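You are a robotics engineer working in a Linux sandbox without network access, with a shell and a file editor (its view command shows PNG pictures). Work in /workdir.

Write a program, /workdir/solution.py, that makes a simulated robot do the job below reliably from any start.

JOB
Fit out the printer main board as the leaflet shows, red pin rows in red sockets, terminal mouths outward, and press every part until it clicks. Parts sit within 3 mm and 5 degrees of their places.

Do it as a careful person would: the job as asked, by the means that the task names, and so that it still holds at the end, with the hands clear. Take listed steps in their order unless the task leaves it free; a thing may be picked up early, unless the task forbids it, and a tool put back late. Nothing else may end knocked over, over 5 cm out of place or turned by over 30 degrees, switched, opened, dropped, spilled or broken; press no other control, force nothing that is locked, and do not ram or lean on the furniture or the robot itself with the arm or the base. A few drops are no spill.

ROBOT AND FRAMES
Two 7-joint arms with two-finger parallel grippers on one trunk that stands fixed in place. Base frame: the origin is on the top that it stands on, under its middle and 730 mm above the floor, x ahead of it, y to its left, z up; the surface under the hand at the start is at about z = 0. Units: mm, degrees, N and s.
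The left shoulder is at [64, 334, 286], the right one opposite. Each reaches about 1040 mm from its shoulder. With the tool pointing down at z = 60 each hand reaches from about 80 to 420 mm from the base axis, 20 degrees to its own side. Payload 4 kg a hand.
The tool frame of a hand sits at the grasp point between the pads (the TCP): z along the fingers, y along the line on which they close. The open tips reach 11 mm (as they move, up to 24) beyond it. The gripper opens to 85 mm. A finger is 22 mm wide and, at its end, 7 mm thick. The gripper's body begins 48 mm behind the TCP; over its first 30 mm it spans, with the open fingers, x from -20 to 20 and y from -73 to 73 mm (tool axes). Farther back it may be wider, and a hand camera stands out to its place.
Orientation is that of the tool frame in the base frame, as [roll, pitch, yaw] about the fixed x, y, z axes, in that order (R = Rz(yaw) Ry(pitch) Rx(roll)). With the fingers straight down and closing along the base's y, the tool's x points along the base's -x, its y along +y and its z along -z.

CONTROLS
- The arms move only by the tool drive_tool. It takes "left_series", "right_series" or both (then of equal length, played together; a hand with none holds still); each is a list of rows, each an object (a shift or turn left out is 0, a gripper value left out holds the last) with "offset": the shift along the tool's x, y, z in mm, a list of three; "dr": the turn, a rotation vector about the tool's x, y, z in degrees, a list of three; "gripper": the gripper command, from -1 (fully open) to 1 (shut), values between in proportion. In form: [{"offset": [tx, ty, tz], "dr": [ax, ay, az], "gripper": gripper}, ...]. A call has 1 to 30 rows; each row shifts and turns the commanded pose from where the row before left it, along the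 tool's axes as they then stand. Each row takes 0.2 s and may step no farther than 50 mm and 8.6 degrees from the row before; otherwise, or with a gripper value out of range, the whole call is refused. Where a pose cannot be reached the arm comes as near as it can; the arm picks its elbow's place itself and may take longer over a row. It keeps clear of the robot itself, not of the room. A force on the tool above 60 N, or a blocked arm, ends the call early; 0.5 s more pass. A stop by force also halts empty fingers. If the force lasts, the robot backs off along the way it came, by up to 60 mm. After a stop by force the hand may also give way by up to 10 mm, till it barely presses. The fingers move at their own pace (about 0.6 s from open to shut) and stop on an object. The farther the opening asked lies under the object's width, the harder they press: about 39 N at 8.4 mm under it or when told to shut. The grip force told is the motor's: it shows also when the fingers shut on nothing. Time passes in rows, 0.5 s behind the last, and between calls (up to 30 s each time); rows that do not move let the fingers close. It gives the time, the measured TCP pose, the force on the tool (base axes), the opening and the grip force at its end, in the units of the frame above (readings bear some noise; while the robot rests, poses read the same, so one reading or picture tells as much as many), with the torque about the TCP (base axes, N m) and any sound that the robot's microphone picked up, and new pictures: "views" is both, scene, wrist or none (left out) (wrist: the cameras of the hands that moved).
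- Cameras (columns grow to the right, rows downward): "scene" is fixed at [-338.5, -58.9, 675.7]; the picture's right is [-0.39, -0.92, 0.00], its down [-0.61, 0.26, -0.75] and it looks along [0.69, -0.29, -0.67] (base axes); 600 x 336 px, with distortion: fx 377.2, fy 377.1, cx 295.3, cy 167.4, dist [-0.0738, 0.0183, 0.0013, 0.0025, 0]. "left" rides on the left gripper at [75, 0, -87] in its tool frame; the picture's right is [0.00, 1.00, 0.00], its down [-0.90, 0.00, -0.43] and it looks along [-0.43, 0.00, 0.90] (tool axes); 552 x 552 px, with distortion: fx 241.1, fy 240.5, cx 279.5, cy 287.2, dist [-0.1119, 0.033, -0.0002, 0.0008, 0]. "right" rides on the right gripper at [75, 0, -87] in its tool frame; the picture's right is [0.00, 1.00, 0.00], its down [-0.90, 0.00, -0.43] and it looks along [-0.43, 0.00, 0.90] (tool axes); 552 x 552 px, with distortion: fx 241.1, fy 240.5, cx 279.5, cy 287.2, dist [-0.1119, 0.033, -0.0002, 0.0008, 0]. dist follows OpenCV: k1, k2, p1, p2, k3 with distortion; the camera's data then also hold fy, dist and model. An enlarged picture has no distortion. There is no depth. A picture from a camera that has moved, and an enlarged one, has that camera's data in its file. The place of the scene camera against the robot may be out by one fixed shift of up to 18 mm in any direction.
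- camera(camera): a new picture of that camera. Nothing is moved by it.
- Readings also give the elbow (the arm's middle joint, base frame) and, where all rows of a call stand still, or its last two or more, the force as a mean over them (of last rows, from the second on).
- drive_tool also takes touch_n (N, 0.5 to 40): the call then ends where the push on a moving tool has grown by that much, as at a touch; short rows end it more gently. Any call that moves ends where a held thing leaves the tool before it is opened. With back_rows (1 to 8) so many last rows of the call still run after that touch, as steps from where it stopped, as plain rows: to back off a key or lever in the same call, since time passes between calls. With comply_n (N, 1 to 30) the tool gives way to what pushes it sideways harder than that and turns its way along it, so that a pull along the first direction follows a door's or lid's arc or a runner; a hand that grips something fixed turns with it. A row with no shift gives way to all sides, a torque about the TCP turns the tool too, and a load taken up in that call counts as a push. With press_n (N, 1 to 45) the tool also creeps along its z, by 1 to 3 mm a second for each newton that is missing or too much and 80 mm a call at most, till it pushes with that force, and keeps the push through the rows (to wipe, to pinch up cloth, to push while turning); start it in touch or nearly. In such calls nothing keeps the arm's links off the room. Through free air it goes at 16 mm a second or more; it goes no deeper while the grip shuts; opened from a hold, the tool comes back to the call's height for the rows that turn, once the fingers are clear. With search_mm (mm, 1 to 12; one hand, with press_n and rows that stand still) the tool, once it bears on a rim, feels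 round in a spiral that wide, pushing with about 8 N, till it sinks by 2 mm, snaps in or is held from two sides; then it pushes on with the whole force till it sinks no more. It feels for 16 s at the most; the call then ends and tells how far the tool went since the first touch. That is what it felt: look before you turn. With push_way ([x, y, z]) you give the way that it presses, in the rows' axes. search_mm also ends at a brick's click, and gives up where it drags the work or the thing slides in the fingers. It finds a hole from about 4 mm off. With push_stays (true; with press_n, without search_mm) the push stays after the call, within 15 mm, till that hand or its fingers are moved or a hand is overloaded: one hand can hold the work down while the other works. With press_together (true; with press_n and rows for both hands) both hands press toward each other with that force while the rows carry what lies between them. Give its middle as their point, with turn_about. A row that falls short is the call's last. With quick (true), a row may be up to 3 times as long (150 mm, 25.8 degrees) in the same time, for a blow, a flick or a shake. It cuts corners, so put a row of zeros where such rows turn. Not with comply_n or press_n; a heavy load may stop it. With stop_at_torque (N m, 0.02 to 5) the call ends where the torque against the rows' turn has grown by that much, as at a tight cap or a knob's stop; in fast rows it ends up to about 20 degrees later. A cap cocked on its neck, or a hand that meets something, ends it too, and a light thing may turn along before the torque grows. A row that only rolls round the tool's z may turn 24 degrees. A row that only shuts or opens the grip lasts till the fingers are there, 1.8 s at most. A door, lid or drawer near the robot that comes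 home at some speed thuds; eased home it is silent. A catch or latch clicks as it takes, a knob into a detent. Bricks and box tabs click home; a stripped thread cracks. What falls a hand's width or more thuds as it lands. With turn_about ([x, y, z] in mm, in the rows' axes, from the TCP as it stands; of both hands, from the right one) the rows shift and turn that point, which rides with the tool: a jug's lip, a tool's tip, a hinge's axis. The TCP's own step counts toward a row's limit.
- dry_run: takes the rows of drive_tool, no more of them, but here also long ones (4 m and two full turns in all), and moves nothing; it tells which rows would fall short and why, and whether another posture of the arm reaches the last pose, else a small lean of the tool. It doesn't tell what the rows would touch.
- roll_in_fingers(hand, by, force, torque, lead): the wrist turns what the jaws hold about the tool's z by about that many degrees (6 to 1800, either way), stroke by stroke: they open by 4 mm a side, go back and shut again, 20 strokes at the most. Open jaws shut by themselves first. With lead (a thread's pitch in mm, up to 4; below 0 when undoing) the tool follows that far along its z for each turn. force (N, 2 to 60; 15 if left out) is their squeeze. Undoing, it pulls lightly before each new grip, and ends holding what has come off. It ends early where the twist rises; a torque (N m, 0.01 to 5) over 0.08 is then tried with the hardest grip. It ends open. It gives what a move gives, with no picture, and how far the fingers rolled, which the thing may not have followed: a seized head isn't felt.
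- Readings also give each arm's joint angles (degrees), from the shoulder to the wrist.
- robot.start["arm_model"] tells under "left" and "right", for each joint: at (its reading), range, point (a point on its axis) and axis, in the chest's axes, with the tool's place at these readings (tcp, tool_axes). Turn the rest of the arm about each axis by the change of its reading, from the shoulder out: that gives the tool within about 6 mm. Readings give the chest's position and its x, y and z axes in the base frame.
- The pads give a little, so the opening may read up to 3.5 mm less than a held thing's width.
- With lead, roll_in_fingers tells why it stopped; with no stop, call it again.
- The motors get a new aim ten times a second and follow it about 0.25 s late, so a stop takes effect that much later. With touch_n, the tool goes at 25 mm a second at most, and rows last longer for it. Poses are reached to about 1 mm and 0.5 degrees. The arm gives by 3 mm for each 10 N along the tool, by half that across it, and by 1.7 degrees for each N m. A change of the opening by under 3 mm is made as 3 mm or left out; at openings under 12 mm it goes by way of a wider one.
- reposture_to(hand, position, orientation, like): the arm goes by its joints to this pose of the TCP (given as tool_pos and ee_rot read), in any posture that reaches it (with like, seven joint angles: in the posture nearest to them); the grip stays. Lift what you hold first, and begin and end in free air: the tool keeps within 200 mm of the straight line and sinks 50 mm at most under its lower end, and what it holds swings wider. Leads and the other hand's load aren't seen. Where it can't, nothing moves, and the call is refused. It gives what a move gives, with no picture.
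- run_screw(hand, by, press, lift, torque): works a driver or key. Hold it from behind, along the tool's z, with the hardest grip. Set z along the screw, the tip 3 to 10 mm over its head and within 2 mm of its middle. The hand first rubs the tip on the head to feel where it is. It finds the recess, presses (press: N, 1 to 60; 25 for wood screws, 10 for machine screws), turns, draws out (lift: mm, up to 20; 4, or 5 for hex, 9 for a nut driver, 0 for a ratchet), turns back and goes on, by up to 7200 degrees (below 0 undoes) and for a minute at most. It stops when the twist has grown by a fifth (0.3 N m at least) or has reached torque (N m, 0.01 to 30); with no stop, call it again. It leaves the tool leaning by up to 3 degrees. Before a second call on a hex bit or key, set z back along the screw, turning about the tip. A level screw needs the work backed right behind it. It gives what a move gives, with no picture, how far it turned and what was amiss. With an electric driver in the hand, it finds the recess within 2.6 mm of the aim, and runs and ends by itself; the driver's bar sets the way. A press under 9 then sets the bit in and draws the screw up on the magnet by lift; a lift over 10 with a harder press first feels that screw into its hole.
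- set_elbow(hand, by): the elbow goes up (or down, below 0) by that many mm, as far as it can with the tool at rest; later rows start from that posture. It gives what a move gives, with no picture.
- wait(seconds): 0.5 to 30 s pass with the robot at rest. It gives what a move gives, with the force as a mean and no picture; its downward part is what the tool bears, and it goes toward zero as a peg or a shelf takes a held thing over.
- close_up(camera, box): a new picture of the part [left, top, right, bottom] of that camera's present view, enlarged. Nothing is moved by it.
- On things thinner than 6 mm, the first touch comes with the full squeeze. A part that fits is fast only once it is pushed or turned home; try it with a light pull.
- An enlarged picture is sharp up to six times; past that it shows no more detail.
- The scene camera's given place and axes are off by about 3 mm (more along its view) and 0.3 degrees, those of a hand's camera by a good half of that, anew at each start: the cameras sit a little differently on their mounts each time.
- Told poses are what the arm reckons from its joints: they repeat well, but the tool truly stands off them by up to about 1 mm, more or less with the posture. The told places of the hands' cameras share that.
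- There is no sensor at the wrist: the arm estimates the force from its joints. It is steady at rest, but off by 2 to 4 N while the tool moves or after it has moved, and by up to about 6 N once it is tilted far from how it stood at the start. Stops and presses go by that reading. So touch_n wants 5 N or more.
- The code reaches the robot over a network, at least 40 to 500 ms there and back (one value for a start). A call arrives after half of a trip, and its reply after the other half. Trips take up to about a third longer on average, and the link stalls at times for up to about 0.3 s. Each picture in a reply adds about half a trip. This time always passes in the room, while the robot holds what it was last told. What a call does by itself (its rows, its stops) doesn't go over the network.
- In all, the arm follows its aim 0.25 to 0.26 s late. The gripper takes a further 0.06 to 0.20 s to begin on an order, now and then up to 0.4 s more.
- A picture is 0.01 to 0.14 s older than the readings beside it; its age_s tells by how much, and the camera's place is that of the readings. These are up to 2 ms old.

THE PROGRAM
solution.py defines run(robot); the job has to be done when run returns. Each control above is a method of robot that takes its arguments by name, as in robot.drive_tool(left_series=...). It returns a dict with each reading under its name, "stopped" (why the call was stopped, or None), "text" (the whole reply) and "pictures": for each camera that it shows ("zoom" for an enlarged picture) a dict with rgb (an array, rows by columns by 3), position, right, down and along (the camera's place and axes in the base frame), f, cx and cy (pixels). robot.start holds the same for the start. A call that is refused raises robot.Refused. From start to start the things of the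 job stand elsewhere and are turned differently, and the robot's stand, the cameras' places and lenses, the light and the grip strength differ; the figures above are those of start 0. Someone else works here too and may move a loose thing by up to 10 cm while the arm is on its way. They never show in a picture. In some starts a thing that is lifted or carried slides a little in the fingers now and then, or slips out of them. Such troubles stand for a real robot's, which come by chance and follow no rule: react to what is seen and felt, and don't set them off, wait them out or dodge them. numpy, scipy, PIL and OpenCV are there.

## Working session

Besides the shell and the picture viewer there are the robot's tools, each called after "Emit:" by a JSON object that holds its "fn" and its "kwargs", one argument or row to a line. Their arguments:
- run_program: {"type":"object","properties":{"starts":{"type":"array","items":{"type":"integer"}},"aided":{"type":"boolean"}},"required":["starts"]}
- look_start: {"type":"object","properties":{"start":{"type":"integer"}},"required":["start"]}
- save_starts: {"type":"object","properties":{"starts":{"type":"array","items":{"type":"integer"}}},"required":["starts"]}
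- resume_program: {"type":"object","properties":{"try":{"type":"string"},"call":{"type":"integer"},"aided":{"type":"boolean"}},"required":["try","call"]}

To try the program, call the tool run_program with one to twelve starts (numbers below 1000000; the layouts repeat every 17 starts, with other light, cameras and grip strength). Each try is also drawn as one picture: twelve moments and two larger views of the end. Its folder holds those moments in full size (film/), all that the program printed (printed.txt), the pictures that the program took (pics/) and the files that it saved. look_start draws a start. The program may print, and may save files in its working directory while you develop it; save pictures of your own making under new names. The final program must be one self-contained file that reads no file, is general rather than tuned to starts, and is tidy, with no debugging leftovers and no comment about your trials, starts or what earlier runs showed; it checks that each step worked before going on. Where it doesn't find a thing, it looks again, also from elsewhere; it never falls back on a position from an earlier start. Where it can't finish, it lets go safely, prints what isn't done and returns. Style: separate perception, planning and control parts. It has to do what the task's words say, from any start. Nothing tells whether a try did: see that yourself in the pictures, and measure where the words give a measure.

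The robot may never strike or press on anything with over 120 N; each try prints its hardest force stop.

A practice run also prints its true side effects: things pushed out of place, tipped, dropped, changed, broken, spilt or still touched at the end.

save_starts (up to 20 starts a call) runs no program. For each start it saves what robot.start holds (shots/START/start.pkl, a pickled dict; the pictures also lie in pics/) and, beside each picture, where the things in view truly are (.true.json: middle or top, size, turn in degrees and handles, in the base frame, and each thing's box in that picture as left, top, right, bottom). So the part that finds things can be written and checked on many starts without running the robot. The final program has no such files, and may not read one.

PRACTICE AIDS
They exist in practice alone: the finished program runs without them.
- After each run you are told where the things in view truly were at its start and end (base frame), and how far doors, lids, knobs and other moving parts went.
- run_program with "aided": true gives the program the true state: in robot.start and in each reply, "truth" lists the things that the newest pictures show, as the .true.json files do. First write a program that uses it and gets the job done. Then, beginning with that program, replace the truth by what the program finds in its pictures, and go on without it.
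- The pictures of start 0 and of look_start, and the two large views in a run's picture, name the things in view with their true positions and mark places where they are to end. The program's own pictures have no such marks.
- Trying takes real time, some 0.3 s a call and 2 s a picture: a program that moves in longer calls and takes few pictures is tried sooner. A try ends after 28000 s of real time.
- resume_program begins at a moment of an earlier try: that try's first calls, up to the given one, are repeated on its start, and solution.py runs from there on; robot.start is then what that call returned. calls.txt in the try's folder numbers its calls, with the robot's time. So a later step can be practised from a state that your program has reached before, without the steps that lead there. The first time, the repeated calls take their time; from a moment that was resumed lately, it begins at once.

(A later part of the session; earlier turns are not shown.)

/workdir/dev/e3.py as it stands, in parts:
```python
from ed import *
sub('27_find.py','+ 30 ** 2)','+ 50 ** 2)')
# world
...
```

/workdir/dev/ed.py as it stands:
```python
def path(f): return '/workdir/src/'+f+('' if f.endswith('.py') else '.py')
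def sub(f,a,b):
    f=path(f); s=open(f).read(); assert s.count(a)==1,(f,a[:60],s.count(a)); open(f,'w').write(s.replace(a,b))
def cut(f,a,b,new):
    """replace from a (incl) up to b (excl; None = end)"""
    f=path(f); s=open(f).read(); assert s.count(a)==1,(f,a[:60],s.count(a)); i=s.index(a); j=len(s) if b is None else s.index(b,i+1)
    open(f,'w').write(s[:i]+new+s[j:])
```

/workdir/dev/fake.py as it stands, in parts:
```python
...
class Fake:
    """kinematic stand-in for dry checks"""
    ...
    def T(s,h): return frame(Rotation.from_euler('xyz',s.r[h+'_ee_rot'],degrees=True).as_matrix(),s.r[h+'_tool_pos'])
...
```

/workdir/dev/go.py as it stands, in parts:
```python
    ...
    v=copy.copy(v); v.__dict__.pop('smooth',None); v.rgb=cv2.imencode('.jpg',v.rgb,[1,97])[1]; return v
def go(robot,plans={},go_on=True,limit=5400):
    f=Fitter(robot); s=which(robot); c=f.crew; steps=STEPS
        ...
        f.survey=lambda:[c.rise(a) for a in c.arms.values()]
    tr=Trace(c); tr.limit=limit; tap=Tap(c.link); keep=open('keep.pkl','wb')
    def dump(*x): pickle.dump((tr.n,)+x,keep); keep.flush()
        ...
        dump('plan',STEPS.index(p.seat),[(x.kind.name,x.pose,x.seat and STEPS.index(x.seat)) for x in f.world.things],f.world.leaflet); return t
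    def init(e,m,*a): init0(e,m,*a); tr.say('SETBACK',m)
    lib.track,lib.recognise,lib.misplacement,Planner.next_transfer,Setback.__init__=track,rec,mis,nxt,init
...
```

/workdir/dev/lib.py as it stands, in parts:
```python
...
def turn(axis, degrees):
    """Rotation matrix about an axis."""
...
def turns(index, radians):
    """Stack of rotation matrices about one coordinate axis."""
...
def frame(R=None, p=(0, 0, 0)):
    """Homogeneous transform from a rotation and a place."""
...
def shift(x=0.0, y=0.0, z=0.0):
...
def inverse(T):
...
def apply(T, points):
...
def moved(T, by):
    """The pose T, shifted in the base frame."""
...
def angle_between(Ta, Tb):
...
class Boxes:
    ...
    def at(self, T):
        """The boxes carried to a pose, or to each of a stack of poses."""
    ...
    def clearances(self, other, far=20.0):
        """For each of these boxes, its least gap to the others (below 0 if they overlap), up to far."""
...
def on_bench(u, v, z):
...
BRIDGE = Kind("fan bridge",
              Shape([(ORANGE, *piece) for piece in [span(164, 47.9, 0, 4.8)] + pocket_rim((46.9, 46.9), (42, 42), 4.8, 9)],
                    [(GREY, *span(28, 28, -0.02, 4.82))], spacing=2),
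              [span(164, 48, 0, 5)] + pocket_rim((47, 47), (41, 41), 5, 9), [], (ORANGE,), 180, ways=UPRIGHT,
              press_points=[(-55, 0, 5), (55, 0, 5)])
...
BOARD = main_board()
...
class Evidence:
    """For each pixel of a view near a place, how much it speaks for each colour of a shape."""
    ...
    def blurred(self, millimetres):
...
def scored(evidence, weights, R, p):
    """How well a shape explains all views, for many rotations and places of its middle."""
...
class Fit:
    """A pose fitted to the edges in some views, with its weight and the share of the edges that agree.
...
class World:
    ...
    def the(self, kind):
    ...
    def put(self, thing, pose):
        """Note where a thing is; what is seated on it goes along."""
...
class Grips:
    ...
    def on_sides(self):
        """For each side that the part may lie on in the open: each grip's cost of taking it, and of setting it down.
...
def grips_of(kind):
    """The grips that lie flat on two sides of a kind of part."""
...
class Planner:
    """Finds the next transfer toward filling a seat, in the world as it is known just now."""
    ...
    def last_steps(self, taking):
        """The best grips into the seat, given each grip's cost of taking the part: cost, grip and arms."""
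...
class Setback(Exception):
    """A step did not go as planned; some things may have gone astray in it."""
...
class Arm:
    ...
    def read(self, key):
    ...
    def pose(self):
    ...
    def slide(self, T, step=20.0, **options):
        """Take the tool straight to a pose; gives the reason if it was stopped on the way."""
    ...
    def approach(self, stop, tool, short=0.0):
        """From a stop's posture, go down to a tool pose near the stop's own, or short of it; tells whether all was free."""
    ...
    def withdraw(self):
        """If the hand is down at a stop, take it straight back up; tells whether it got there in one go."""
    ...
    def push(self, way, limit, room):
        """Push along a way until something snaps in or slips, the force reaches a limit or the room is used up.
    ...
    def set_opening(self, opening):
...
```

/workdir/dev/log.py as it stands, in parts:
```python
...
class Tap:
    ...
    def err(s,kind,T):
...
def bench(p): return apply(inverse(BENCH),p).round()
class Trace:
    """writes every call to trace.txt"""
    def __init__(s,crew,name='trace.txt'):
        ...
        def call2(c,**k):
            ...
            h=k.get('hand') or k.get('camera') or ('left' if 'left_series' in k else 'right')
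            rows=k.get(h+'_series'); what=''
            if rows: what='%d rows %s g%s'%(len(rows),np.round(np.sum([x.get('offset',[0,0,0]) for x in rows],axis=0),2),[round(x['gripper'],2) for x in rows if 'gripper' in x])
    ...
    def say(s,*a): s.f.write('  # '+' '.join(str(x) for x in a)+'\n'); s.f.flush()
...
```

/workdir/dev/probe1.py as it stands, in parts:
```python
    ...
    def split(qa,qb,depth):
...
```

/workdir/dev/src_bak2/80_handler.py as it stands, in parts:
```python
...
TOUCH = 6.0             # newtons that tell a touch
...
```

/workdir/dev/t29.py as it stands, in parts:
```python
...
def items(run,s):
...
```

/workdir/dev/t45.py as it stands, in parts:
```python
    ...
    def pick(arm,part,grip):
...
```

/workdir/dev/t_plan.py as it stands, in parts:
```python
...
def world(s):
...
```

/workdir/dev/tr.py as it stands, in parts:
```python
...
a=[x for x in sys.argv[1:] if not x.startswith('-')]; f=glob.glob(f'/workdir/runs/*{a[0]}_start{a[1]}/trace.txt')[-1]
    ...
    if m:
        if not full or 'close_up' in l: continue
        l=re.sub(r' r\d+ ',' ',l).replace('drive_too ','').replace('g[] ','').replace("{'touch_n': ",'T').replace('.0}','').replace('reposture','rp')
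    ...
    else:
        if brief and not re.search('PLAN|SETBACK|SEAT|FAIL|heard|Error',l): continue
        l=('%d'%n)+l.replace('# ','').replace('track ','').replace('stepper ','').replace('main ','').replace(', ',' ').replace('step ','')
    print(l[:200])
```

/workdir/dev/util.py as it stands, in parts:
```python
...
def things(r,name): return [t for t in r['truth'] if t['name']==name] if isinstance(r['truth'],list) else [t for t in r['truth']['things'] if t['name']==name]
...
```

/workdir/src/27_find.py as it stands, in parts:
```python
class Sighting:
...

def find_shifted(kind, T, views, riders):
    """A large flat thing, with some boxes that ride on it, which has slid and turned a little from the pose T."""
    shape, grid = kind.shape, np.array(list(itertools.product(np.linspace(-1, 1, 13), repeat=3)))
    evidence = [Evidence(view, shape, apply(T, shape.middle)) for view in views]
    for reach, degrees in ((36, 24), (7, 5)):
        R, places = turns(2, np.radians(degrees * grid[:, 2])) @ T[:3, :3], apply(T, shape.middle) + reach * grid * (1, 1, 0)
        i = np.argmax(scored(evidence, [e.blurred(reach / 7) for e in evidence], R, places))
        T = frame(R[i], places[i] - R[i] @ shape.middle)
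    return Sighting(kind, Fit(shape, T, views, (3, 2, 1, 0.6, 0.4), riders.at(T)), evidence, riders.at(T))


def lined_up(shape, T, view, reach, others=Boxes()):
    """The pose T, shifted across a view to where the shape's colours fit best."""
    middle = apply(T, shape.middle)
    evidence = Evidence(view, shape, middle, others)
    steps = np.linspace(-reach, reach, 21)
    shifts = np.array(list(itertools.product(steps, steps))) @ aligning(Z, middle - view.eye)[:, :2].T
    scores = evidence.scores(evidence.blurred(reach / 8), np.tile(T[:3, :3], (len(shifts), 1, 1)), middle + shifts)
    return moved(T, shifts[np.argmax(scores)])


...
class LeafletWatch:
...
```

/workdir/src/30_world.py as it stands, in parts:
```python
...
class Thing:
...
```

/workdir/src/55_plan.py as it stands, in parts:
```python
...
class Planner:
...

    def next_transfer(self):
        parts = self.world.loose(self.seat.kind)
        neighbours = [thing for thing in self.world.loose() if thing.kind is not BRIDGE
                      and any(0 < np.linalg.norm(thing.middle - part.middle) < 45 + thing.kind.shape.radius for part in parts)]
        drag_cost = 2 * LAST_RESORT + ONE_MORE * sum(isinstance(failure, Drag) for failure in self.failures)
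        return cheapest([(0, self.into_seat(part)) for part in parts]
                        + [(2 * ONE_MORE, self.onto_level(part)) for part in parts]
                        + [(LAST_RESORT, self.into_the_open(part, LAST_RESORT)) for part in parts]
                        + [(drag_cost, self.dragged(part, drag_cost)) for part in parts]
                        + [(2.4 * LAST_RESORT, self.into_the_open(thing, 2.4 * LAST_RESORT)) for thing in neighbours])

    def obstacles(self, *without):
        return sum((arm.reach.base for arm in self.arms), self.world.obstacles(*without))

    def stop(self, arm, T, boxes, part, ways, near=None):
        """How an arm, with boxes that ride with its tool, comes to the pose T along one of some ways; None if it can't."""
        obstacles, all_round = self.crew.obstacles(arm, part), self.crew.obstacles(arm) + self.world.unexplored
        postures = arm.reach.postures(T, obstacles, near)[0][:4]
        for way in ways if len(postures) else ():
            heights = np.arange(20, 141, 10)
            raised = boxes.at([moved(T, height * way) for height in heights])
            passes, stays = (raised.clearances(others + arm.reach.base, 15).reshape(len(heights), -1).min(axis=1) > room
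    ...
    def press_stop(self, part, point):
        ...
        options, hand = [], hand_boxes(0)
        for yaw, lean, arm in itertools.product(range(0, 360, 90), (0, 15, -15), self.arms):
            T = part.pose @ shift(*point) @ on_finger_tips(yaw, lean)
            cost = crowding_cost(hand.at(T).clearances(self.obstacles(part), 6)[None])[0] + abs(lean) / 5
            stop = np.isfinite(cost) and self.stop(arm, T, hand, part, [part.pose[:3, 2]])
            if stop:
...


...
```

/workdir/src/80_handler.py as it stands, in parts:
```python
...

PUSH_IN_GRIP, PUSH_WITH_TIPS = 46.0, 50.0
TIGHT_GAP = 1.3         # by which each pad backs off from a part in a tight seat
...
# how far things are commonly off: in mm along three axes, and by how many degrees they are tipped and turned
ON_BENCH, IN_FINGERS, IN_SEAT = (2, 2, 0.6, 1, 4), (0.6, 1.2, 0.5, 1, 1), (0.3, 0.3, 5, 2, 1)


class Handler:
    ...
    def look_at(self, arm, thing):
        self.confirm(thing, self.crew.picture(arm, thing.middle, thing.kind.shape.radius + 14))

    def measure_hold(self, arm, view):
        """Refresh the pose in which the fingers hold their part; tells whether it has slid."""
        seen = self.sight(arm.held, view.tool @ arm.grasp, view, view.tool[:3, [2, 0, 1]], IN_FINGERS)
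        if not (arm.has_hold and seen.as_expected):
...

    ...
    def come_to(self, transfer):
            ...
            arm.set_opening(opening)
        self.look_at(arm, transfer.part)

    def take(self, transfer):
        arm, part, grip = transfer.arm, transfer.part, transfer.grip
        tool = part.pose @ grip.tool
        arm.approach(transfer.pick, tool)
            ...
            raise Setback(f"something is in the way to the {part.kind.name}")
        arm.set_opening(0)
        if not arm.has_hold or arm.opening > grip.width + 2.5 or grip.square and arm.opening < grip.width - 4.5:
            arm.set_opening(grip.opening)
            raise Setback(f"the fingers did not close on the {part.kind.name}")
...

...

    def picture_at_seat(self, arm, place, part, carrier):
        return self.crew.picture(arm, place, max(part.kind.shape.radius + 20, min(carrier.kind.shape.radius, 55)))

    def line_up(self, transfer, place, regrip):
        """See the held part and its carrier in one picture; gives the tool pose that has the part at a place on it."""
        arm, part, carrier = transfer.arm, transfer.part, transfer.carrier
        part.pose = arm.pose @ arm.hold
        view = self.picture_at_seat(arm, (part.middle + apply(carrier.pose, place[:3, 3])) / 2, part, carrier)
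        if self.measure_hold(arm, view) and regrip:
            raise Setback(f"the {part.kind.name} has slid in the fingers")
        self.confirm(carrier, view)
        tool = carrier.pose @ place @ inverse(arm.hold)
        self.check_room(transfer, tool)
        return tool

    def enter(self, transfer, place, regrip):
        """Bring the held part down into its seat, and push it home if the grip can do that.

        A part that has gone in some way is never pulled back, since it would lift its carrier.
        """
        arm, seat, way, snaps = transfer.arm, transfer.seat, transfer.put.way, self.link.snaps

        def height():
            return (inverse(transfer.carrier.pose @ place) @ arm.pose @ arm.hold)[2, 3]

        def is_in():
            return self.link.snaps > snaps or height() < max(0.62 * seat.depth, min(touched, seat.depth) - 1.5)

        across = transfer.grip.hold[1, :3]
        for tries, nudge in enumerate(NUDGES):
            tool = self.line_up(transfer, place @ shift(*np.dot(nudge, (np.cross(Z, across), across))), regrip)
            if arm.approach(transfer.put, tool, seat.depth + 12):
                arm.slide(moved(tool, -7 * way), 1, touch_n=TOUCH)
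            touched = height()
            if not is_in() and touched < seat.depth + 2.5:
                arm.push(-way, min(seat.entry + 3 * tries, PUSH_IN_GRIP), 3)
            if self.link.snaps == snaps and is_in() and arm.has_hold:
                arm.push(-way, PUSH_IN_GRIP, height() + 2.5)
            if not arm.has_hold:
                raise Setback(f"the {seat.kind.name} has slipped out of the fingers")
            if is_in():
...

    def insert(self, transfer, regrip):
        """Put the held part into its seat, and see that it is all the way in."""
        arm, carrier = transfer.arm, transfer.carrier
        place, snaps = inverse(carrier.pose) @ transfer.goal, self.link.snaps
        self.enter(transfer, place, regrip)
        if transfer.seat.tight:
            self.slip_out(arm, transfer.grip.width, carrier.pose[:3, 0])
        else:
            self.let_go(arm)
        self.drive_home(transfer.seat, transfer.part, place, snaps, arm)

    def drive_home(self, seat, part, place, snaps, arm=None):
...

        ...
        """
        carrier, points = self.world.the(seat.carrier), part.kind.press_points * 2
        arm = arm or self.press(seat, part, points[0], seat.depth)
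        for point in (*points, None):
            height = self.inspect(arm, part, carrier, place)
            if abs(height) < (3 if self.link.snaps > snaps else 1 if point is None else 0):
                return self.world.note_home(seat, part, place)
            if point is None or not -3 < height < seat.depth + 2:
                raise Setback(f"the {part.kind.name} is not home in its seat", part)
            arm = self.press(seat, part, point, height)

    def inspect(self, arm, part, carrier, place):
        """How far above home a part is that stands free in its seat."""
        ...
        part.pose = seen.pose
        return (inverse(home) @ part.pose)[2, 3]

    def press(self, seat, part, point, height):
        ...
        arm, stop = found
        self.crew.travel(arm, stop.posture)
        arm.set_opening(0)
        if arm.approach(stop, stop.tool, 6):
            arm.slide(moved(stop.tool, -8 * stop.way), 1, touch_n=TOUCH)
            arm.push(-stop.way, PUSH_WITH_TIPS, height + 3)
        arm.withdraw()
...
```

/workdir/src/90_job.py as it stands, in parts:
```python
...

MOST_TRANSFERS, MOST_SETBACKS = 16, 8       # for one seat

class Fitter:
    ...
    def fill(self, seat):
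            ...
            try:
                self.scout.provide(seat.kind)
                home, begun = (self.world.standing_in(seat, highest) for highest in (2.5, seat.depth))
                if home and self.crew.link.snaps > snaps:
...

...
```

```bash
cd /workdir/dev; cat > e4.py <<'E'
from ed import *
cut('27_find.py','def find_shifted(','def lined_up(','''def find_shifted(kind, T, views, riders):
    """A large flat thing, with some boxes that ride on it, which has slid and turned from the pose T."""
    shape = kind.shape
    evidence = [Evidence(view, shape, apply(T, shape.middle)) for view in views]

    def best_near(T, reach, step, degrees):
        steps = np.arange(-reach, reach + step / 2, step)
        grid = np.array(list(itertools.product(steps, steps, np.linspace(-degrees, degrees, 13))))
        R, places = turns(2, np.radians(grid[:, 2])) @ T[:3, :3], apply(T, shape.middle) + grid * (1, 1, 0)
        i = np.argmax(scored(evidence, [e.blurred(0.85 * step) for e in evidence], R, places))
        return frame(R[i], places[i] - R[i] @ shape.middle)

    poses = [best_near(best_near(T, reach, 6, 24), 7.2, 1.2, 5) for reach in (36, 120)]
    return max((Sighting(kind, Fit(shape, T, views, (3, 2, 1, 0.6, 0.4), riders.at(T)), evidence, riders.at(T)) for T in poses),
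               key=lambda sighting: sighting.merit)


''')
# planner
cut('55_plan.py','    def next_transfer(self):','    def obstacles(self','''    def next_transfer(self):
        parts = self.world.loose(self.seat.kind)
        return cheapest([(0, self.into_seat(part)) for part in parts] + [(2 * ONE_MORE, self.detours(parts))])

    def loose_near(self, places, reach):
        return [thing for thing in self.world.loose() if thing.kind is not BRIDGE
                and any(0 < np.linalg.norm(thing.middle - place) < reach + thing.kind.shape.radius for place in places)]

    def detours(self, parts):
        """Ways to get some parts to where they can be taken for the seat, or to clear the seat if it is hemmed in."""
        if any(self.next_steps):
            yield from ((2 * ONE_MORE, self.onto_level(part)) for part in parts)
            neighbours = self.loose_near([part.middle for part in parts], 45)
        else:
            parts, neighbours = self.loose_near([apply(self.carrier.pose, self.seat.poses[0][:3, 3])], 60), []
        drag_cost = 2 * LAST_RESORT + ONE_MORE * sum(isinstance(failure, Drag) for failure in self.failures)
        yield from ((LAST_RESORT, self.into_the_open(part, LAST_RESORT)) for part in parts)
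        yield from ((drag_cost, self.dragged(part, drag_cost)) for part in parts)
        yield from ((2.4 * LAST_RESORT, self.into_the_open(thing, 2.4 * LAST_RESORT)) for thing in neighbours)

''')
# handler
H='80_handler.py'
sub(H,'''ON_BENCH, IN_FINGERS, IN_SEAT = (2, 2, 0.6, 1, 4), (0.6, 1.2, 0.5, 1, 1), (0.3, 0.3, 5, 2, 1)
''','''ON_BENCH, IN_SEAT = (2, 2, 0.6, 1, 4), (0.3, 0.3, 5, 2, 1)
IN_FINGERS, PUSHED_IN_FINGERS = (0.6, 1.2, 0.5, 1, 1), (3, 0.7, 0.5, 1, 4)
''')
sub(H,'''        self.confirm(thing, self.crew.picture(arm, thing.middle, thing.kind.shape.radius + 14))

    def measure_hold(self, arm, view):''','''        """Refresh a thing's pose by a picture from where an arm stands, or from elsewhere if it is hidden from there."""
        place, radius = thing.middle, thing.kind.shape.radius + 14
        hidden = is_hidden(thing, arm.pose, arm.opening, self.world.obstacles(thing))
        self.confirm(thing, self.crew.look(place, radius, 150, slant=15) if hidden else self.crew.picture(arm, place, radius))

    def measure_hold(self, arm, view, sway=IN_FINGERS):''')
sub(H,'view.tool[:3, [2, 0, 1]], IN_FINGERS)','view.tool[:3, [2, 0, 1]], sway)')
sub(H,'''        self.look_at(arm, transfer.part)

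    def take(''','''        self.look_at(arm, transfer.part)
        if np.abs(arm.posture - transfer.pick.posture).max() > np.radians(8):
            self.crew.travel(arm, transfer.pick.posture)

    def take(''')
cut(H,'    def picture_at_seat(','    def insert(','''    def picture_at_seat(self, arm, place, part, carrier):
        return self.crew.picture(arm, place, max(part.kind.shape.radius + 20, min(carrier.kind.shape.radius, 55)))

    def see_both(self, transfer, place, sway):
        """See the held part and a place on its carrier in one picture; tells whether the part has slid in the fingers."""
        arm, part, carrier = transfer.arm, transfer.part, transfer.carrier
        part.pose = arm.pose @ arm.hold
        view = self.picture_at_seat(arm, (part.middle + apply(carrier.pose, place[:3, 3])) / 2, part, carrier)
        self.confirm(carrier, view)
        return self.measure_hold(arm, view, sway)

    def line_up(self, transfer, place, regrip):
        """The tool pose that has the held part at a place on its carrier."""
        if self.see_both(transfer, place, IN_FINGERS) and regrip:
            raise Setback(f"the {transfer.part.kind.name} has slid in the fingers")
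        tool = transfer.carrier.pose @ place @ inverse(transfer.arm.hold)
        self.check_room(transfer, tool)
        return tool

    def height(self, transfer, place):
        """How far the held part is above a place on its carrier, as the arm reckons."""
        return (inverse(transfer.carrier.pose @ place) @ transfer.arm.pose @ transfer.arm.hold)[2, 3]

    def check_entry(self, transfer, place):
        """A part that has given way to a push without a snap may as well have missed its seat, or slid in the fingers."""
        part = transfer.part
        self.see_both(transfer, place, PUSHED_IN_FINGERS)
        aside, height = misplacement(part.kind, inverse(transfer.carrier.pose @ place) @ part.pose)
        if aside > 2.5 or height > transfer.seat.depth - 1:
            raise Setback(f"the {part.kind.name} has missed its seat")

    def enter(self, transfer, place, regrip):
        """Bring the held part down until it has gone some way into its seat."""
        arm, seat, way, snaps = transfer.arm, transfer.seat, transfer.put.way, self.link.snaps
        across = transfer.grip.hold[1, :3]
        for tries, nudge in enumerate(NUDGES):
            tool = self.line_up(transfer, place @ shift(*np.dot(nudge, (np.cross(Z, across), across))), regrip)
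            if arm.approach(transfer.put, tool, seat.depth + 12):
                arm.slide(moved(tool, -7 * way), 1, touch_n=TOUCH)
            touched = self.height(transfer, place)
            if touched < 0.62 * seat.depth:
                return
            if touched < seat.depth + 2.5:
                arm.push(-way, min(seat.entry + 3 * tries, PUSH_IN_GRIP), 3)
            if self.link.snaps > snaps:
                return
            if self.height(transfer, place) < min(touched, seat.depth) - 1.5:
                return self.check_entry(transfer, place)
            arm.withdraw()
        raise Setback(f"the {seat.kind.name} does not go into its seat")

''')
cut(H,'    def insert(','        if transfer.seat.tight:','''    def insert(self, transfer, regrip):
        """Put the held part into its seat, push it home if the grip can do that, and see that it is all the way in."""
        arm, carrier = transfer.arm, transfer.carrier
        place, snaps = inverse(carrier.pose) @ transfer.goal, self.link.snaps
        self.enter(transfer, place, regrip)
        for _ in range(2):
            if self.link.snaps == snaps:
                arm.push(-transfer.put.way, PUSH_IN_GRIP, max(self.height(transfer, place), 0) + 3)
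            if self.link.snaps == snaps:
                self.check_entry(transfer, place)
''')
cut(H,'        carrier, points = self.world.the(seat.carrier)','    def inspect(','''        carrier, points = self.world.the(seat.carrier), part.kind.press_points * 2
        arm = arm or self.press(seat, part, points[0], seat.depth)
        for point in (*points, None):
            height = self.inspect(arm, part, carrier, place)
            if abs(height) < (3 if self.link.snaps > snaps else 1 if point is None else 0):
                return self.world.note_home(seat, part, place)
            if point is None or not -3 < height < seat.depth - 1:
                raise Setback(f"the {part.kind.name} is not home in its seat", part)
            arm = self.press(seat, part, point, height)

''')
sub(H,'''        return (inverse(home) @ part.pose)[2, 3]
''','''        return misplacement(part.kind, inverse(home) @ part.pose)[1]
''')
sub(H,'''        self.crew.travel(arm, stop.posture)
        arm.set_opening(0)
''','''        arm.set_opening(0)
        self.crew.travel(arm, stop.posture)
''')
sub(H,'PUSH_WITH_TIPS, height + 3)','PUSH_WITH_TIPS, max(height, 0) + 5)')
J='90_job.py'
sub(J,'MOST_TRANSFERS, MOST_SETBACKS = 16, 8 ','MOST_TRANSFERS, MOST_SETBACKS = 24, 12 ')
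sub(J,'''                self.scout.provide(seat.kind)
''','''                if not (self.scout.provide(seat.kind) or self.scout.provide(seat.kind)):
                    print(f"No {seat.kind.name} shows.")
                    return
''')
sub(J,'for highest in (2.5, seat.depth))','for highest in (2.5, seat.depth - 1))')
E
python3 e4.py; cd ..; python3 dev/build.py; python3 dev/tr.py 023 33 | grep -n "orange" | head -5; python3 dev/tr.py 023 33 -b | grep -A14 "PLAN orange" | tail -22 | cut -c1-150
```

```text
16:90 rec orange terminal 2 [539. 118. 16.] m 0.98 s 0.74 True err [-0.96 -0.26 1.53] tilt 133/132
202:1123 PLAN orange terminal orange terminal t133 r w13 s128 5>-38 [587 12] c22.9 [543. 119. 14.] 4s
203:1129 orange terminal m 1.00 s 0.72 [0.76 0.26 0.73] [0.6 -0.4 0.9] err [-0.04 0.14 1.55] tilt 133/132 pre [-0.96 -0.26 1.53] tilt 133/132
204:1136 orange terminal m 0.98 s 0.73 [0.22 -0.06 0.18] [-0.4 -0.8 0.7] err [-0.02 0.12 0.69] tilt 91/90 pre [-0.06 -0.06 0.63] tilt 90/90
205:1142 orange terminal m 1.00 s 0.73 [0.23 -0.4 1.21] [-0.3 -0.5 -0.1] err [0.26 0.98 0.05] tilt 91/90 pre [0.39 -0.28 -0.09] tilt 90/90
1227 SETBACK there is no room to press the orange terminal
1227 SETBACK there is no room to press the orange terminal
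1243 SETBACK there is no room to press the orange terminal
1243 SETBACK there is no room to press the orange terminal
1243 PLAN orange terminal orange terminal t8 l w14 s30 23>23 board c6.9 [394. -118. 34.] 1s
1266 SETBACK there is no room to press the orange terminal
1266 SETBACK there is no room to press the orange terminal
1284 PLAN orange terminal orange terminal t9 r ROUGH tl12 w24 s43 -38>-38 [381 -37] c37.9 [396. -118. 34.] 3s
1301 PLAN orange terminal orange terminal t0 l w13 s0 0>-0 [381 -19] c10.8 [379. -43. 23.] 2s
1319 PLAN orange terminal orange terminal t0 l w14 s23 -22>-15 board c9.1 [382. -20. 23.] 2s
1330 board m 0.60 s 0.13 FAIL [0.51 -2.04 -1.38] [-1.4 0.2 0.7] err [-5.7 -2.51 -0.61] tilt 9/7 pre [-6.43 -4.02 0.59] tilt 7/7
1330 SETBACK the board is not where it was
1338 SETBACK the board is not where it was
1361 PLAN orange terminal orange terminal t0 l w13 s0 0>-0 [381 -19] c12.3 [384. -18. 23.] 1s
1376 PLAN orange terminal orange terminal t0 r w13 s30 -30>-30 board c7.4 [381. -19. 23.] 1s
1395 {'heard': 'snap'}
1399 SEAT orange terminal True
1399 PLAN fan bridge fan bridge t0 l w48 s8 7>2 [181 41] c15.1 [184. -70. 26.] 2s
1417 PLAN fan bridge fan bridge t0 r w48 s15 -15>-15 board c7.1 [181. 42. 17.] 1s
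1418 f.fill(seat); tr.say('SEAT',seat.kind.name,f.is_filled(seat))
1418 if time.time()-s.t0>s.limit: s.limit=1e9; raise TimeoutError('real time limit')
1418TimeoutError: real time limit
```

```bash
cd /workdir; python3 dev/tr.py 023 33 1190 1268 -a | grep -v " rp " | cut -c1-160
```

```text
1190 t2877.1 l 1 rows [0 0 0] g[1.0] -> p[430.1 -377.6 39.] F[-0.8 0.9 0.4] gap 13.3
1191 t2878.7 l 5 rows [28.28 -0.28 -28.09] -> p[430.5 -377.8 79.3] F[0.5 0.9 1.2] gap 13.3
1191 REFUSED reposture_to left [52. 59. 0. 71. 114. -35. 100.] it found no way there; nothing moved
1194 orange terminal m 0.99 s 0.85 [0.1 0.17 0.21] [-0.1 -0.9 0.2] err [-0.19 0.34 1.3] tilt 1/0 pre [-0.39 0.3 1.09] tilt 0/0
1195 t2891.1 l 1 rows [-0.09 -0.03 0.02] T9 -> p[387.1 -362.7 80.3] F[0.2 -1.9 1.4] gap 12.7
1196 t2893.5 l 9 rows [24.04 0. 24.04] T9 -> p[387. -363. 45.9] F[-1.2 -1.7 1.3] gap 12.7
1197 t2895.7 l 14 rows [9.9 0. 9.9] T6 -> p[386.9 -362.8 40.9] F[-1.1 -1.3 2.7] gap 12.7 TOUCH@8
1198 t2897.2 l 1 rows [0 0 0] g[0.54] -> p[386.9 -362.8 40.8] F[-1.2 -1.1 1.7] gap 19.5
1199 t2898.8 l 5 rows [-27.69 0. -27.69] -> p[387.4 -362.6 80.] F[-2. 1.4 0.9] gap 19.5
1200 orange terminal m 0.98 s 0.88 [0.92 -0.19 0.52] [0.0 0.2 -0.3] err [-0.98 -1.04 0.02] tilt 0/0 pre [-0.62 -0.13 -0.5] tilt 0/0
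1200 PLAN orange terminal orange terminal t0 l w14 s23 -22>-15 board c5.8 [542. -0. 23.] 1s
1203 orange terminal m 0.89 s 0.58 [-1.76 0.71 0.23] [0.3 -0.1 0.1] err [-0.03 0.59 -0.27] tilt 0/0 pre [-0.98 -1.04 -0.5] tilt 0/0
1204 t2908.4 l 1 rows [-0.55 1.65 -0.01] T9 -> p[372. -380. 76.7] F[1.1 0. 0.] gap 19.5
1205 t2910.6 l 8 rows [11.63 0.03 27.65] T9 -> p[371.7 -380.2 45.8] F[0.9 -1. -0.1] gap 19.5
1206 t2911.6 l 1 rows [0 0 0] g[1.0] -> p[371.7 -380.3 46.2] F[1. -0.6 0.] gap 14.0
1207 t2913.0 l 4 rows [-11.57 -0.03 -27.5] -> p[371.4 -379.9 77.2] F[-0.7 -0.7 -0.1] gap 14.0
1207 REFUSED reposture_to left [76. 63. 10. 36. -6. 73. 3.] it found no way there; nothing moved
1209 REFUSED reposture_to left [76. 60. 10. 49. -25. 66. -107.] it found no way there; nothing moved
1212 orange terminal m 0.88 s 0.53 [-0.06 0.43 0.41] [-0.6 0.2 0.0] err [-1.18 0.04 0.42] tilt 8/8 pre [-0.77 0.49 0.08] tilt 7/8
1212 board m 0.72 s 0.45 [0.16 0.14 -0.05] [-0.1 0.5 -0.2] err [-0.35 0.78 1.53] tilt 7/7 pre [0.06 0.63 1.6] tilt 7/7
1213 t2929.1 l 1 rows [1.41 -0.37 1.31] T9 -> p[198.3 -357.5 88.1] F[-2.4 -2.1 -1.1] gap 14.0
1214 t2930.3 l 3 rows [4.38 -0.06 10.2] T9 -> p[199.7 -356.3 76.6] F[-1.1 -2.3 -1.] gap 14.0
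1215 t2935.3 l 26 rows [10.21 -0.15 23.8] T6 -> p[201.5 -354.7 59.] F[-1.4 -0.1 2.4] gap 14.0 TOUCH@22
1216 t2936.5 l 3 rows [1.97 -0.03 4.6] -> p[201.6 -354.7 58.7] F[-2. 1.6 8.] gap 14.0
1217 t2937.7 l 3 rows [2.31 -0.45 4.45] -> p[201.4 -354.9 58.5] F[-2.7 2.3 12.7] gap 14.0
1218 t2938.9 l 3 rows [2.44 -0.7 4.39] -> p[201.4 -355. 58.2] F[-3.4 4.1 18.9] gap 14.0
1219 t2940.1 l 3 rows [2.8 -1.16 4.23] -> p[201.9 -354.9 56.8] F[-3.2 2.8 21.4] gap 14.0
1220 t2941.3 l 3 rows [2.7 -0.89 4.28] -> p[202. -354.9 56.6] F[-3.5 1.9 26.] gap 14.0
1221 t2942.5 l 3 rows [2.64 -0.79 4.3] -> p[201.9 -355. 56.3] F[-3.6 4.8 31.1] gap 14.0
1222 t2943.7 l 3 rows [3.23 -1.34 4.05] -> p[201.8 -355.2 56.3] F[-4.4 0.8 34.] gap 14.0
1223 t2944.9 l 3 rows [2.55 -0.77 4.33] -> p[201.8 -355.3 56.] F[-4.1 -0.3 39.1] gap 14.0
1224 t2948.1 l 13 rows [-19.67 7.06 -31.83] -> p[201.6 -355.9 56.5] F[-1.2 -0.2 1.8] gap 14.0
1225 t2949.1 l 1 rows [0 0 0] g[0.51] -> p[202.3 -354.7 55.3] F[-1. -0.3 -0.3] gap 20.8
1226 t2950.7 l 5 rows [-13.54 0.2 -31.56] -> p[199.4 -358.1 90.] F[-0.7 -1.5 -0.3] gap 20.8
1227 board m 0.68 s 0.43 [-0.8 -0.23 -0.08] [0.1 -0.1 -0.4] err [-0.55 0.4 1.49] tilt 7/7 pre [-1.35 0.78 1.53] tilt 7/7
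1227 orange terminal m 0.87 s 0.52 [-0.2 -0.95 -0.99] [-3.9 0.8 -0.4] err [0.25 0.89 -0.] tilt 11/7 pre [-0.05 0.68 0.97] tilt 7/7
1227 SETBACK there is no room to press the orange terminal
1227 SETBACK there is no room to press the orange terminal
1233 rec orange terminal 2 [404. -176. 16.] m 0.13 s 0.16 True err [-29.4 -50.13 -18.75] tilt 44/7
1238 rec orange terminal 2 [393. -117. 30.] m 0.76 s 0.47 True err [-0.02 0.3 0.16] tilt 7/7
1241 rec orange terminal 3 [394. -118. 33.] m 0.89 s 0.46 False err [-0.26 0.61 0.9] tilt 166/7
1243 rec orange terminal 4 [393. -118. 34.] m 0.92 s 0.56 False err [0.3 0.39 0.52] tilt 8/7
1243 rel [-1.03 -0.04 -0.43] [-0.3 3.2 0.7] aside 1.13
1243 rel [-1.03 -0.04 -0.43] [-0.3 3.2 0.7] aside 1.13
1243 SETBACK there is no room to press the orange terminal
1243 rel [-1.03 -0.04 -0.43] [-0.3 3.2 0.7] aside 1.13
1243 rel [-1.03 -0.04 -0.43] [-0.3 3.2 0.7] aside 1.13
1243 SETBACK there is no room to press the orange terminal
1243 rel [-1.03 -0.04 -0.43] [-0.3 3.2 0.7] aside 1.13
1243 rel [-1.03 -0.04 -0.43] [-0.3 3.2 0.7] aside 1.13
1243 PLAN orange terminal orange terminal t8 l w14 s30 23>23 board c6.9 [394. -118. 34.] 1s
1245 orange terminal m 0.93 s 0.67 [0.71 -0.52 0.61] [-0.1 -0.1 -1.0] err [0.09 1.2 1.15] tilt 8/7 pre [0.3 0.39 0.52] tilt 8/7
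1246 t3021.6 l 1 rows [-0.11 0.44 -0.8] T9 -> p[205.4 -348. 90.5] F[1.5 0.1 1.5] gap 20.8
1247 t3023.8 l 8 rows [-5.81 -0.21 29.43] T9 -> p[201.5 -353.5 60.3] F[-0.5 -0.7 0.4] gap 20.8
1248 t3024.9 l 1 rows [0 0 0] g[1.0] -> p[201.6 -353.5 60.6] F[-0.5 -0.6 0.7] gap 14.3
1249 t3026.3 l 4 rows [5.66 0.21 -28.7] -> p[204.3 -347.2 90.1] F[-1.1 0. 2.4] gap 14.0
1251 orange terminal m 0.93 s 0.97 [0.14 0.31 0.39] [-0.0 -0.0 -0.6] err [-0.73 1.16 1.31] tilt 8/7 pre [-0.38 1.32 0.96] tilt 8/7
1251 board m 0.72 s 0.33 [-0.05 -0.74 0.25] [-0.5 0.2 -0.1] err [-0.25 0.76 1.8] tilt 8/7 pre [-0.55 0.4 1.49] tilt 7/7
1252 t3028.9 l 1 rows [-0.66 0.01 -0.12] T9 -> p[199.6 -357.3 100.8] F[-1.2 -1.3 0.7] gap 14.0
1253 t3030.7 l 6 rows [-10.42 0.09 18.35] T9 -> p[201. -356.1 79.2] F[-1.1 0.5 2.1] gap 14.0
1254 t3035.3 l 26 rows [-12.79 0.11 22.52] T6 -> p[202.8 -355.1 64.5] F[-0.5 -0.3 1.5] gap 14.0 TOUCH@20
1255 t3036.5 l 3 rows [-2.47 0.02 4.35] -> p[202.9 -355.1 61.5] F[0.5 -0.4 2.6] gap 14.0
1256 t3037.7 l 3 rows [-2.64 -0.17 4.25] -> p[203.1 -355. 61.2] F[-0.8 1.5 8.6] gap 14.0
1257 t3038.9 l 3 rows [-2.89 0.39 4.11] -> p[203.3 -355.1 60.8] F[-1.6 3. 14.9] gap 14.0
1258 t3040.1 l 3 rows [-3.17 0.8 3.95] -> p[203.4 -355. 60.5] F[-2.4 2.2 19.] gap 14.0
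1259 t3041.3 l 3 rows [-3.04 0.8 4.02] -> p[203.8 -354.8 59.2] F[-1.8 2.5 22.1] gap 14.0
1260 t3042.5 l 3 rows [-3.26 0.74 3.89] -> p[203.9 -354.9 59.] F[-3.1 2.8 28.4] gap 14.0
1261 t3043.7 l 3 rows [-3.28 1.02 3.88] -> p[203.9 -355. 58.8] F[-3.7 0.5 33.7] gap 14.0
1262 t3044.9 l 3 rows [-2.99 0.72 4.05] -> p[203.5 -355.4 57.6] F[-4.9 2.6 39.6] gap 14.3
1263 t3047.9 l 12 rows [20.99 -5.41 -26.14] -> p[203.5 -356.6 58.2] F[-1.3 -1.1 2.4] gap 14.0
1264 t3048.9 l 1 rows [0 0 0] g[0.51] -> p[205.3 -356. 57.9] F[0.6 0.3 1.4] gap 20.8
1265 t3050.8 l 6 rows [21.25 -0.18 -37.41] -> p[200.6 -358.8 100.7] F[-2.8 -0.7 -1.8] gap 20.8
1266 board m 0.75 s 0.34 [-1.82 0.91 -0.13] [0.5 -0.1 0.0] err [-0.43 0.98 1.59] tilt 7/7 pre [-1.25 2.76 1.8] tilt 8/7
1266 orange terminal m 0.91 s 0.94 [0.0 0.34 8.0] [0.8 -0.0 -0.1] err [-1.63 0.46 8.87] tilt 6/7 pre [-0.76 1.29 0.95] tilt 7/7
1266 SETBACK there is no room to press the orange terminal
1266 SETBACK there is no room to press the orange terminal
```

```bash
cd /workdir; cat > dev/snaps.py <<'E'
import re,glob,sys,collections
D=collections.defaultdict(list)
for f in sorted(glob.glob(f'/workdir/runs/*{sys.argv[1]}_start*/trace.txt')):
    L=open(f).read().split('\n'); kind=None; F=[]
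    for l in L:
        m=re.search(r'PLAN (\w+ ?\w*)',l)
        if m: kind=m[1].split()[0]+('B' if 'PLAN fan bridge' in l else '')
        m=re.search(r'F\[\s*(\S+)\s+(\S+)\s+(\S+)\s*\]',l)
        if m: F.append(float(m[3].rstrip(']')))
        if "'heard'" in l and 'snap' in l: D[kind].append('%.0f-%.0f'%(F[-2],F[-1]))
for k,v in D.items(): print(k,' '.join(v[:40]))
E
python3 dev/snaps.py 023
```

```text
stepper 23-30 15-22 28-33 14-21 26-32 7-13 22-28 7-13 20-26 1-13 15-22 16-23 15-21 8-14 21-26 18-25 10-17 24-29 9-15 16-30 10-16 23-26 23-28 21-27 14-19 13-20 11-16 26-31 32-37 16-28 24-29 29-35 21-27 17-30 25-31 27-32 17-23 17-23 25-30 9-16
radio 29-28 17-20 31-31 21-22 14-16 41-42 26-27 26-28 15-24 27-28 21-24 26-28
red 20-18 10-16 10-17 21-19 21-24 9-14 23-21 12-17 12-16 14-19 21-22
yellow 18-22 10-14 10-14 11-15 11-15 12-14 19-24 11-14 18-22 10-14 23-24
green 15-20 26-29 22-27 15-20 21-25 24-29 20-24 17-24 14-20 13-19 16-21 16-22
orange 13-17 6-10 19-24 19-24 7-12 23-27 18-23 18-25 5-16 13-18 9-4 20-33
fanB 33-38 14-20 17-22 15-21 23-28 27-31 15-20 20-26 27-35 22-28 32-34
fan 26-37 15-26 29-34 22-27 16-25 30-36 15-20 25-30 26-35 13-24 15-27
```

```bash
cd /workdir/dev; cat > e5.py <<'E'
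from ed import *
sub('55_plan.py','itertools.product(range(0, 360, 90), (0, 15, -15), self.arms)','itertools.product(range(0, 360, 45), (0, 15, -15, 30, -30), self.arms)')
sub('55_plan.py','''+ abs(lean) / 5
            stop = np.isfinite(cost) and self.stop(''','''+ abs(lean) / 5 + yaw % 90 / 45
            stop = cost < min((option[0] for option in options), default=np.inf) and self.stop(''')
sub('80_handler.py','PUSH_IN_GRIP, PUSH_WITH_TIPS = 46.0, 50.0','PUSH_IN_GRIP, PUSH_WITH_TIPS = 48.0, 52.0')
E
python3 e5.py; cd ..; python3 dev/build.py
python3 - <<'E'
s=open('/workdir/dev/go.py').read()
s=s.replace("limit=5400):","limit=5400,fake={}):")
s=s.replace("    tr=Trace(c);","    if s in fake:\n        b=w.the(BOARD); b.pose=moved(b.pose@frame(turn(Z,fake[s][2])),(*fake[s][:2],0))\n    tr=Trace(c);")
s=s.replace("    def init(e,m,*a)","    hm0=LeafletWatch.has_moved\n    def hm(W,v):\n        T=W.pose; b=W.best(v,1,T,0,0)[1]; r=hm0(W,v); tr.say('LEAFLET MOVED' if r else 'leaflet','%.2f ref %.2f'%(b,np.mean(W.patterns[1]!=0)),*((bench(T[:3,3]),bench(W.pose[:3,3]),angle_between(T,W.pose)) if r else ())); return r\n    LeafletWatch.has_moved=hm\n    fs0=lib.find_shifted\n    def fs(*a):\n        r=fs0(*a); tr.say('SHIFTED m %.2f s %.2f'%(r.match,r.support),tap.err(BOARD,r.pose),'pre',tap.err(BOARD,a[1])); return r\n    lib.find_shifted=fs\n    def init(e,m,*a)")
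s=s.replace("def go(robot,plans={}","def go(robot,plans={}")
open('/workdir/dev/go.py','w').write(s)
s=open('/workdir/dev/log.py').read()
s=s.replace("            rows=k.get(h+'_series')","            if h=='scene': h='left'\n            rows=k.get(h+'_series')")
open('/workdir/dev/log.py','w').write(s)
s=open('/workdir/dev/tr.py').read()
s=s.replace("'PLAN|SETBACK|SEAT|FAIL|heard|Error'","'PLAN|SETBACK|SEAT|FAIL|heard|Error|MOVED|SHIFTED'").replace("if not full or 'close_up' in l","if not full or 'close_up' in l or ' camera ' in l").replace("    else:\n        if brief","    else:\n        if '# leaflet' in l and '-l' not in sys.argv: continue\n        if brief")
open('/workdir/dev/tr.py','w').write(s)
E
cd dev; export OMP_NUM_THREADS=1; sed -n 1,60p t_plan.py | tail -42; timeout 500 python3 t_plan.py q 11 2>&1 | tail -5
```

```text
from st import *
from fake import Fake
import time
def world(s):
    out,leaf=pickle.load(open(f'/workdir/dev/worlds/{s}.pkl','rb')); w=World(); w.leaflet=leaf; w.unexplored=Boxes.spanning([(-900,900,-900,900,0,36)])
    for n,T in out:
        t=Thing(KINDS[n],T)
        if all(np.linalg.norm(t.middle-x.middle)>5 for x in w.all(t.kind)): w.things.append(t)
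    return w
def lean(T): return np.degrees(np.arccos(min(1,-T[2,2])))*(1 if T[2,0]>0 else -1)
def desc(t):
    g=t.grip.hold; return 't%.0f %s w%.0f s%.0f %.0f>%.0f %s c%.1f'%(np.degrees(np.arccos(np.clip(t.part.pose[2,2],-1,1))),t.arm.name[0]+("" if t.grip.square else " DRAG %.0fmm %.0fdeg"%(distance_between(t.pick.tool,t.put.tool),angle_between(t.pick.tool,t.put.tool)) if isinstance(t,Drag) else " ROUGH tl%.0f"%np.degrees(np.arcsin(t.pick.tool[2,1]))),t.grip.width,np.degrees(np.arccos(min(1,-g[2,2]))),lean(t.pick.tool),lean(t.put.tool),t.seat.carrier.name[-5:] if t.seat else apply(inverse(BENCH),t.goal[:3,3])[:2].round().astype(int),t.cost)
def play(s,w,quiet=False):
    c=Crew(Fake(s),w); t00=time.time(); n=0; worst=0
    for seat in STEPS:
        out=[]; bad=False
        if not [x for x in w.loose() if x.kind is seat.kind]: continue
        for k in range(8):
            t0=time.time(); t=Planner(c,seat).next_transfer(); worst=max(worst,time.time()-t0)
            if not t:
                bad=True; out.append('NONE '+str([(apply(inverse(BENCH),x.middle).round(),round(np.degrees(np.arccos(np.clip(x.pose[2,2],-1,1))))) for x in w.all(seat.kind) if not x.seat])); break
            n+=1; bad|=bool(t.seat) and t.cost>(23 if seat.slant>45 else 10)
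            with w.supposing(t.part,shift(z=-500)):
                way=t.arm.reach.path(t.pick.posture,t.put.posture,c.obstacles(t.arm)+w.unexplored,hand_boxes(t.grip.width)+t.part.kind.solid.at(t.grip.hold))
            top=max(t.arm.reach.kin.forward(q)[2][0][2,3] for q in way) if way else -1; bad|=top<0 or top>220 or not t.grip.square
            out.append(('' if t.part.kind is seat.kind else t.part.kind.name+' ')+desc(t)+' p%d/%.0f %.0fs'%(len(way or []),top,time.time()-t0))
            if t.seat is seat: t.part.pose=t.goal; t.part.seat=seat; break
            t.part.pose=t.goal if t.seat else w.settled(t.part.kind,laid_flat(t.part.kind,t.goal))
        if not quiet or bad or len(out)>3: print(s,seat.kind.name[:6],' | '.join(out),flush=True)
    print(s,'transfers',n,'time %.0f worst %.0f'%(time.time()-t00,worst),flush=True)
if __name__=='__main__':
    for s in sys.argv[1:]:
        if s!='q': play(int(s),world(s),'q' in sys.argv)
11 yellow t87 l DRAG 25mm 0deg w0 s85 -12>-12 [ 423 -153] c65.9 p1/82 4s | t87 r w19 s120 -33>-27 [530 -83] c31.7 p1/80 1s | t87 l w19 s23 64>-23 board c16.7 p4/120 0s
11 transfers 25 time 30 worst 4
```

```bash
cd /workdir/dev; export OMP_NUM_THREADS=1; python3 t48.py | sed -n 4,5p; cat > t51.py <<'E'
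from top import *
# feasibility of the seats when the main board stands elsewhere
for s in map(int,sys.argv[1:]):
    w=world(s); w.things=[t for t in w.things if t.kind in (BOARD,WORK_BOARD)]; c=Crew(Fake(s),w); B=w.the(BOARD); T0=B.pose
    foot=apply(inverse(BENCH),w.leaflet.middle[1])-(0,165,0)
    print('layout',s,'board',apply(inverse(BENCH),T0[:3,3]).round(),'yaw %.0f'%np.degrees(np.arctan2(*(inverse(BENCH)@T0)[1::-1,0])),'foot',foot.round())
    for dv in (80,40,0,-40,-80):
        row=[]
        for du in (-90,-45,0,45,90):
            B.pose=moved(T0,on_bench(du,dv,0)); w.things=w.things[:2]
            if B.solid.clearances(w.leaflet+c.arms['right'].reach.base).min()<0: row.append('x'); continue
            bad=''
            for i,seat in enumerate(STEPS):
                if i in (0,4,5,6,7,8,9,10,11):
                    P=Planner(c,seat)
                    if not P.last_steps(grips_of(seat.kind).on_sides[0][0]): bad+='%x'%i
                t=Thing(seat.kind,w.the(seat.carrier).pose@seat.poses[0]); t.seat=seat; w.things.append(t)
                if i==6: w.things.append(Thing(YELLOW_FUSE,shift(z=-900)))
            row.append(bad or '.')
        print('%4d'%dv,*['%-5s'%r for r in row],flush=True)
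E
nohup python3 t51.py 0 3 5 11 9 16 > t51.log 2>&1 &
cd ..; cat > solution.py <<'E'
import sys; sys.path.insert(0,'/workdir/dev')
from go import go
def run(robot): go(robot, plans={1:[0,5]}, fake={1:(-60,70,10)}, go_on=False, limit=6800)
E
sleep 100; cat dev/t51.log
```

```text
1 s22 lean -22 c15.0 [ 0.   0.4 -0.9] l ['all 9@8 world 91@0 base 9@8 limbs 16@8', 'all 17@8 world 73@3 base 22@8 limbs 17@8', 'all 19@8 world 100@3 base 38@8 limbs 19@8']
1 s22 lean -22 c15.0 [ 0.   0.4 -0.9] r ['-', '-', '-']
layout 0 board [362.  11.  12.] yaw -0 foot [406. 171. 110.]
  80 .     .     .     .     7    
  40 .     .     .     .     .    
   0 .     .     .     .     .    
 -40 .     .     .     .     .    
 -80 8     08    .     .     .    
layout 3 board [363.  10.  12.] yaw -0 foot [425. 138. 110.]
  80 x     x     x     x     x    
  40 .     .     .     .     .    
```

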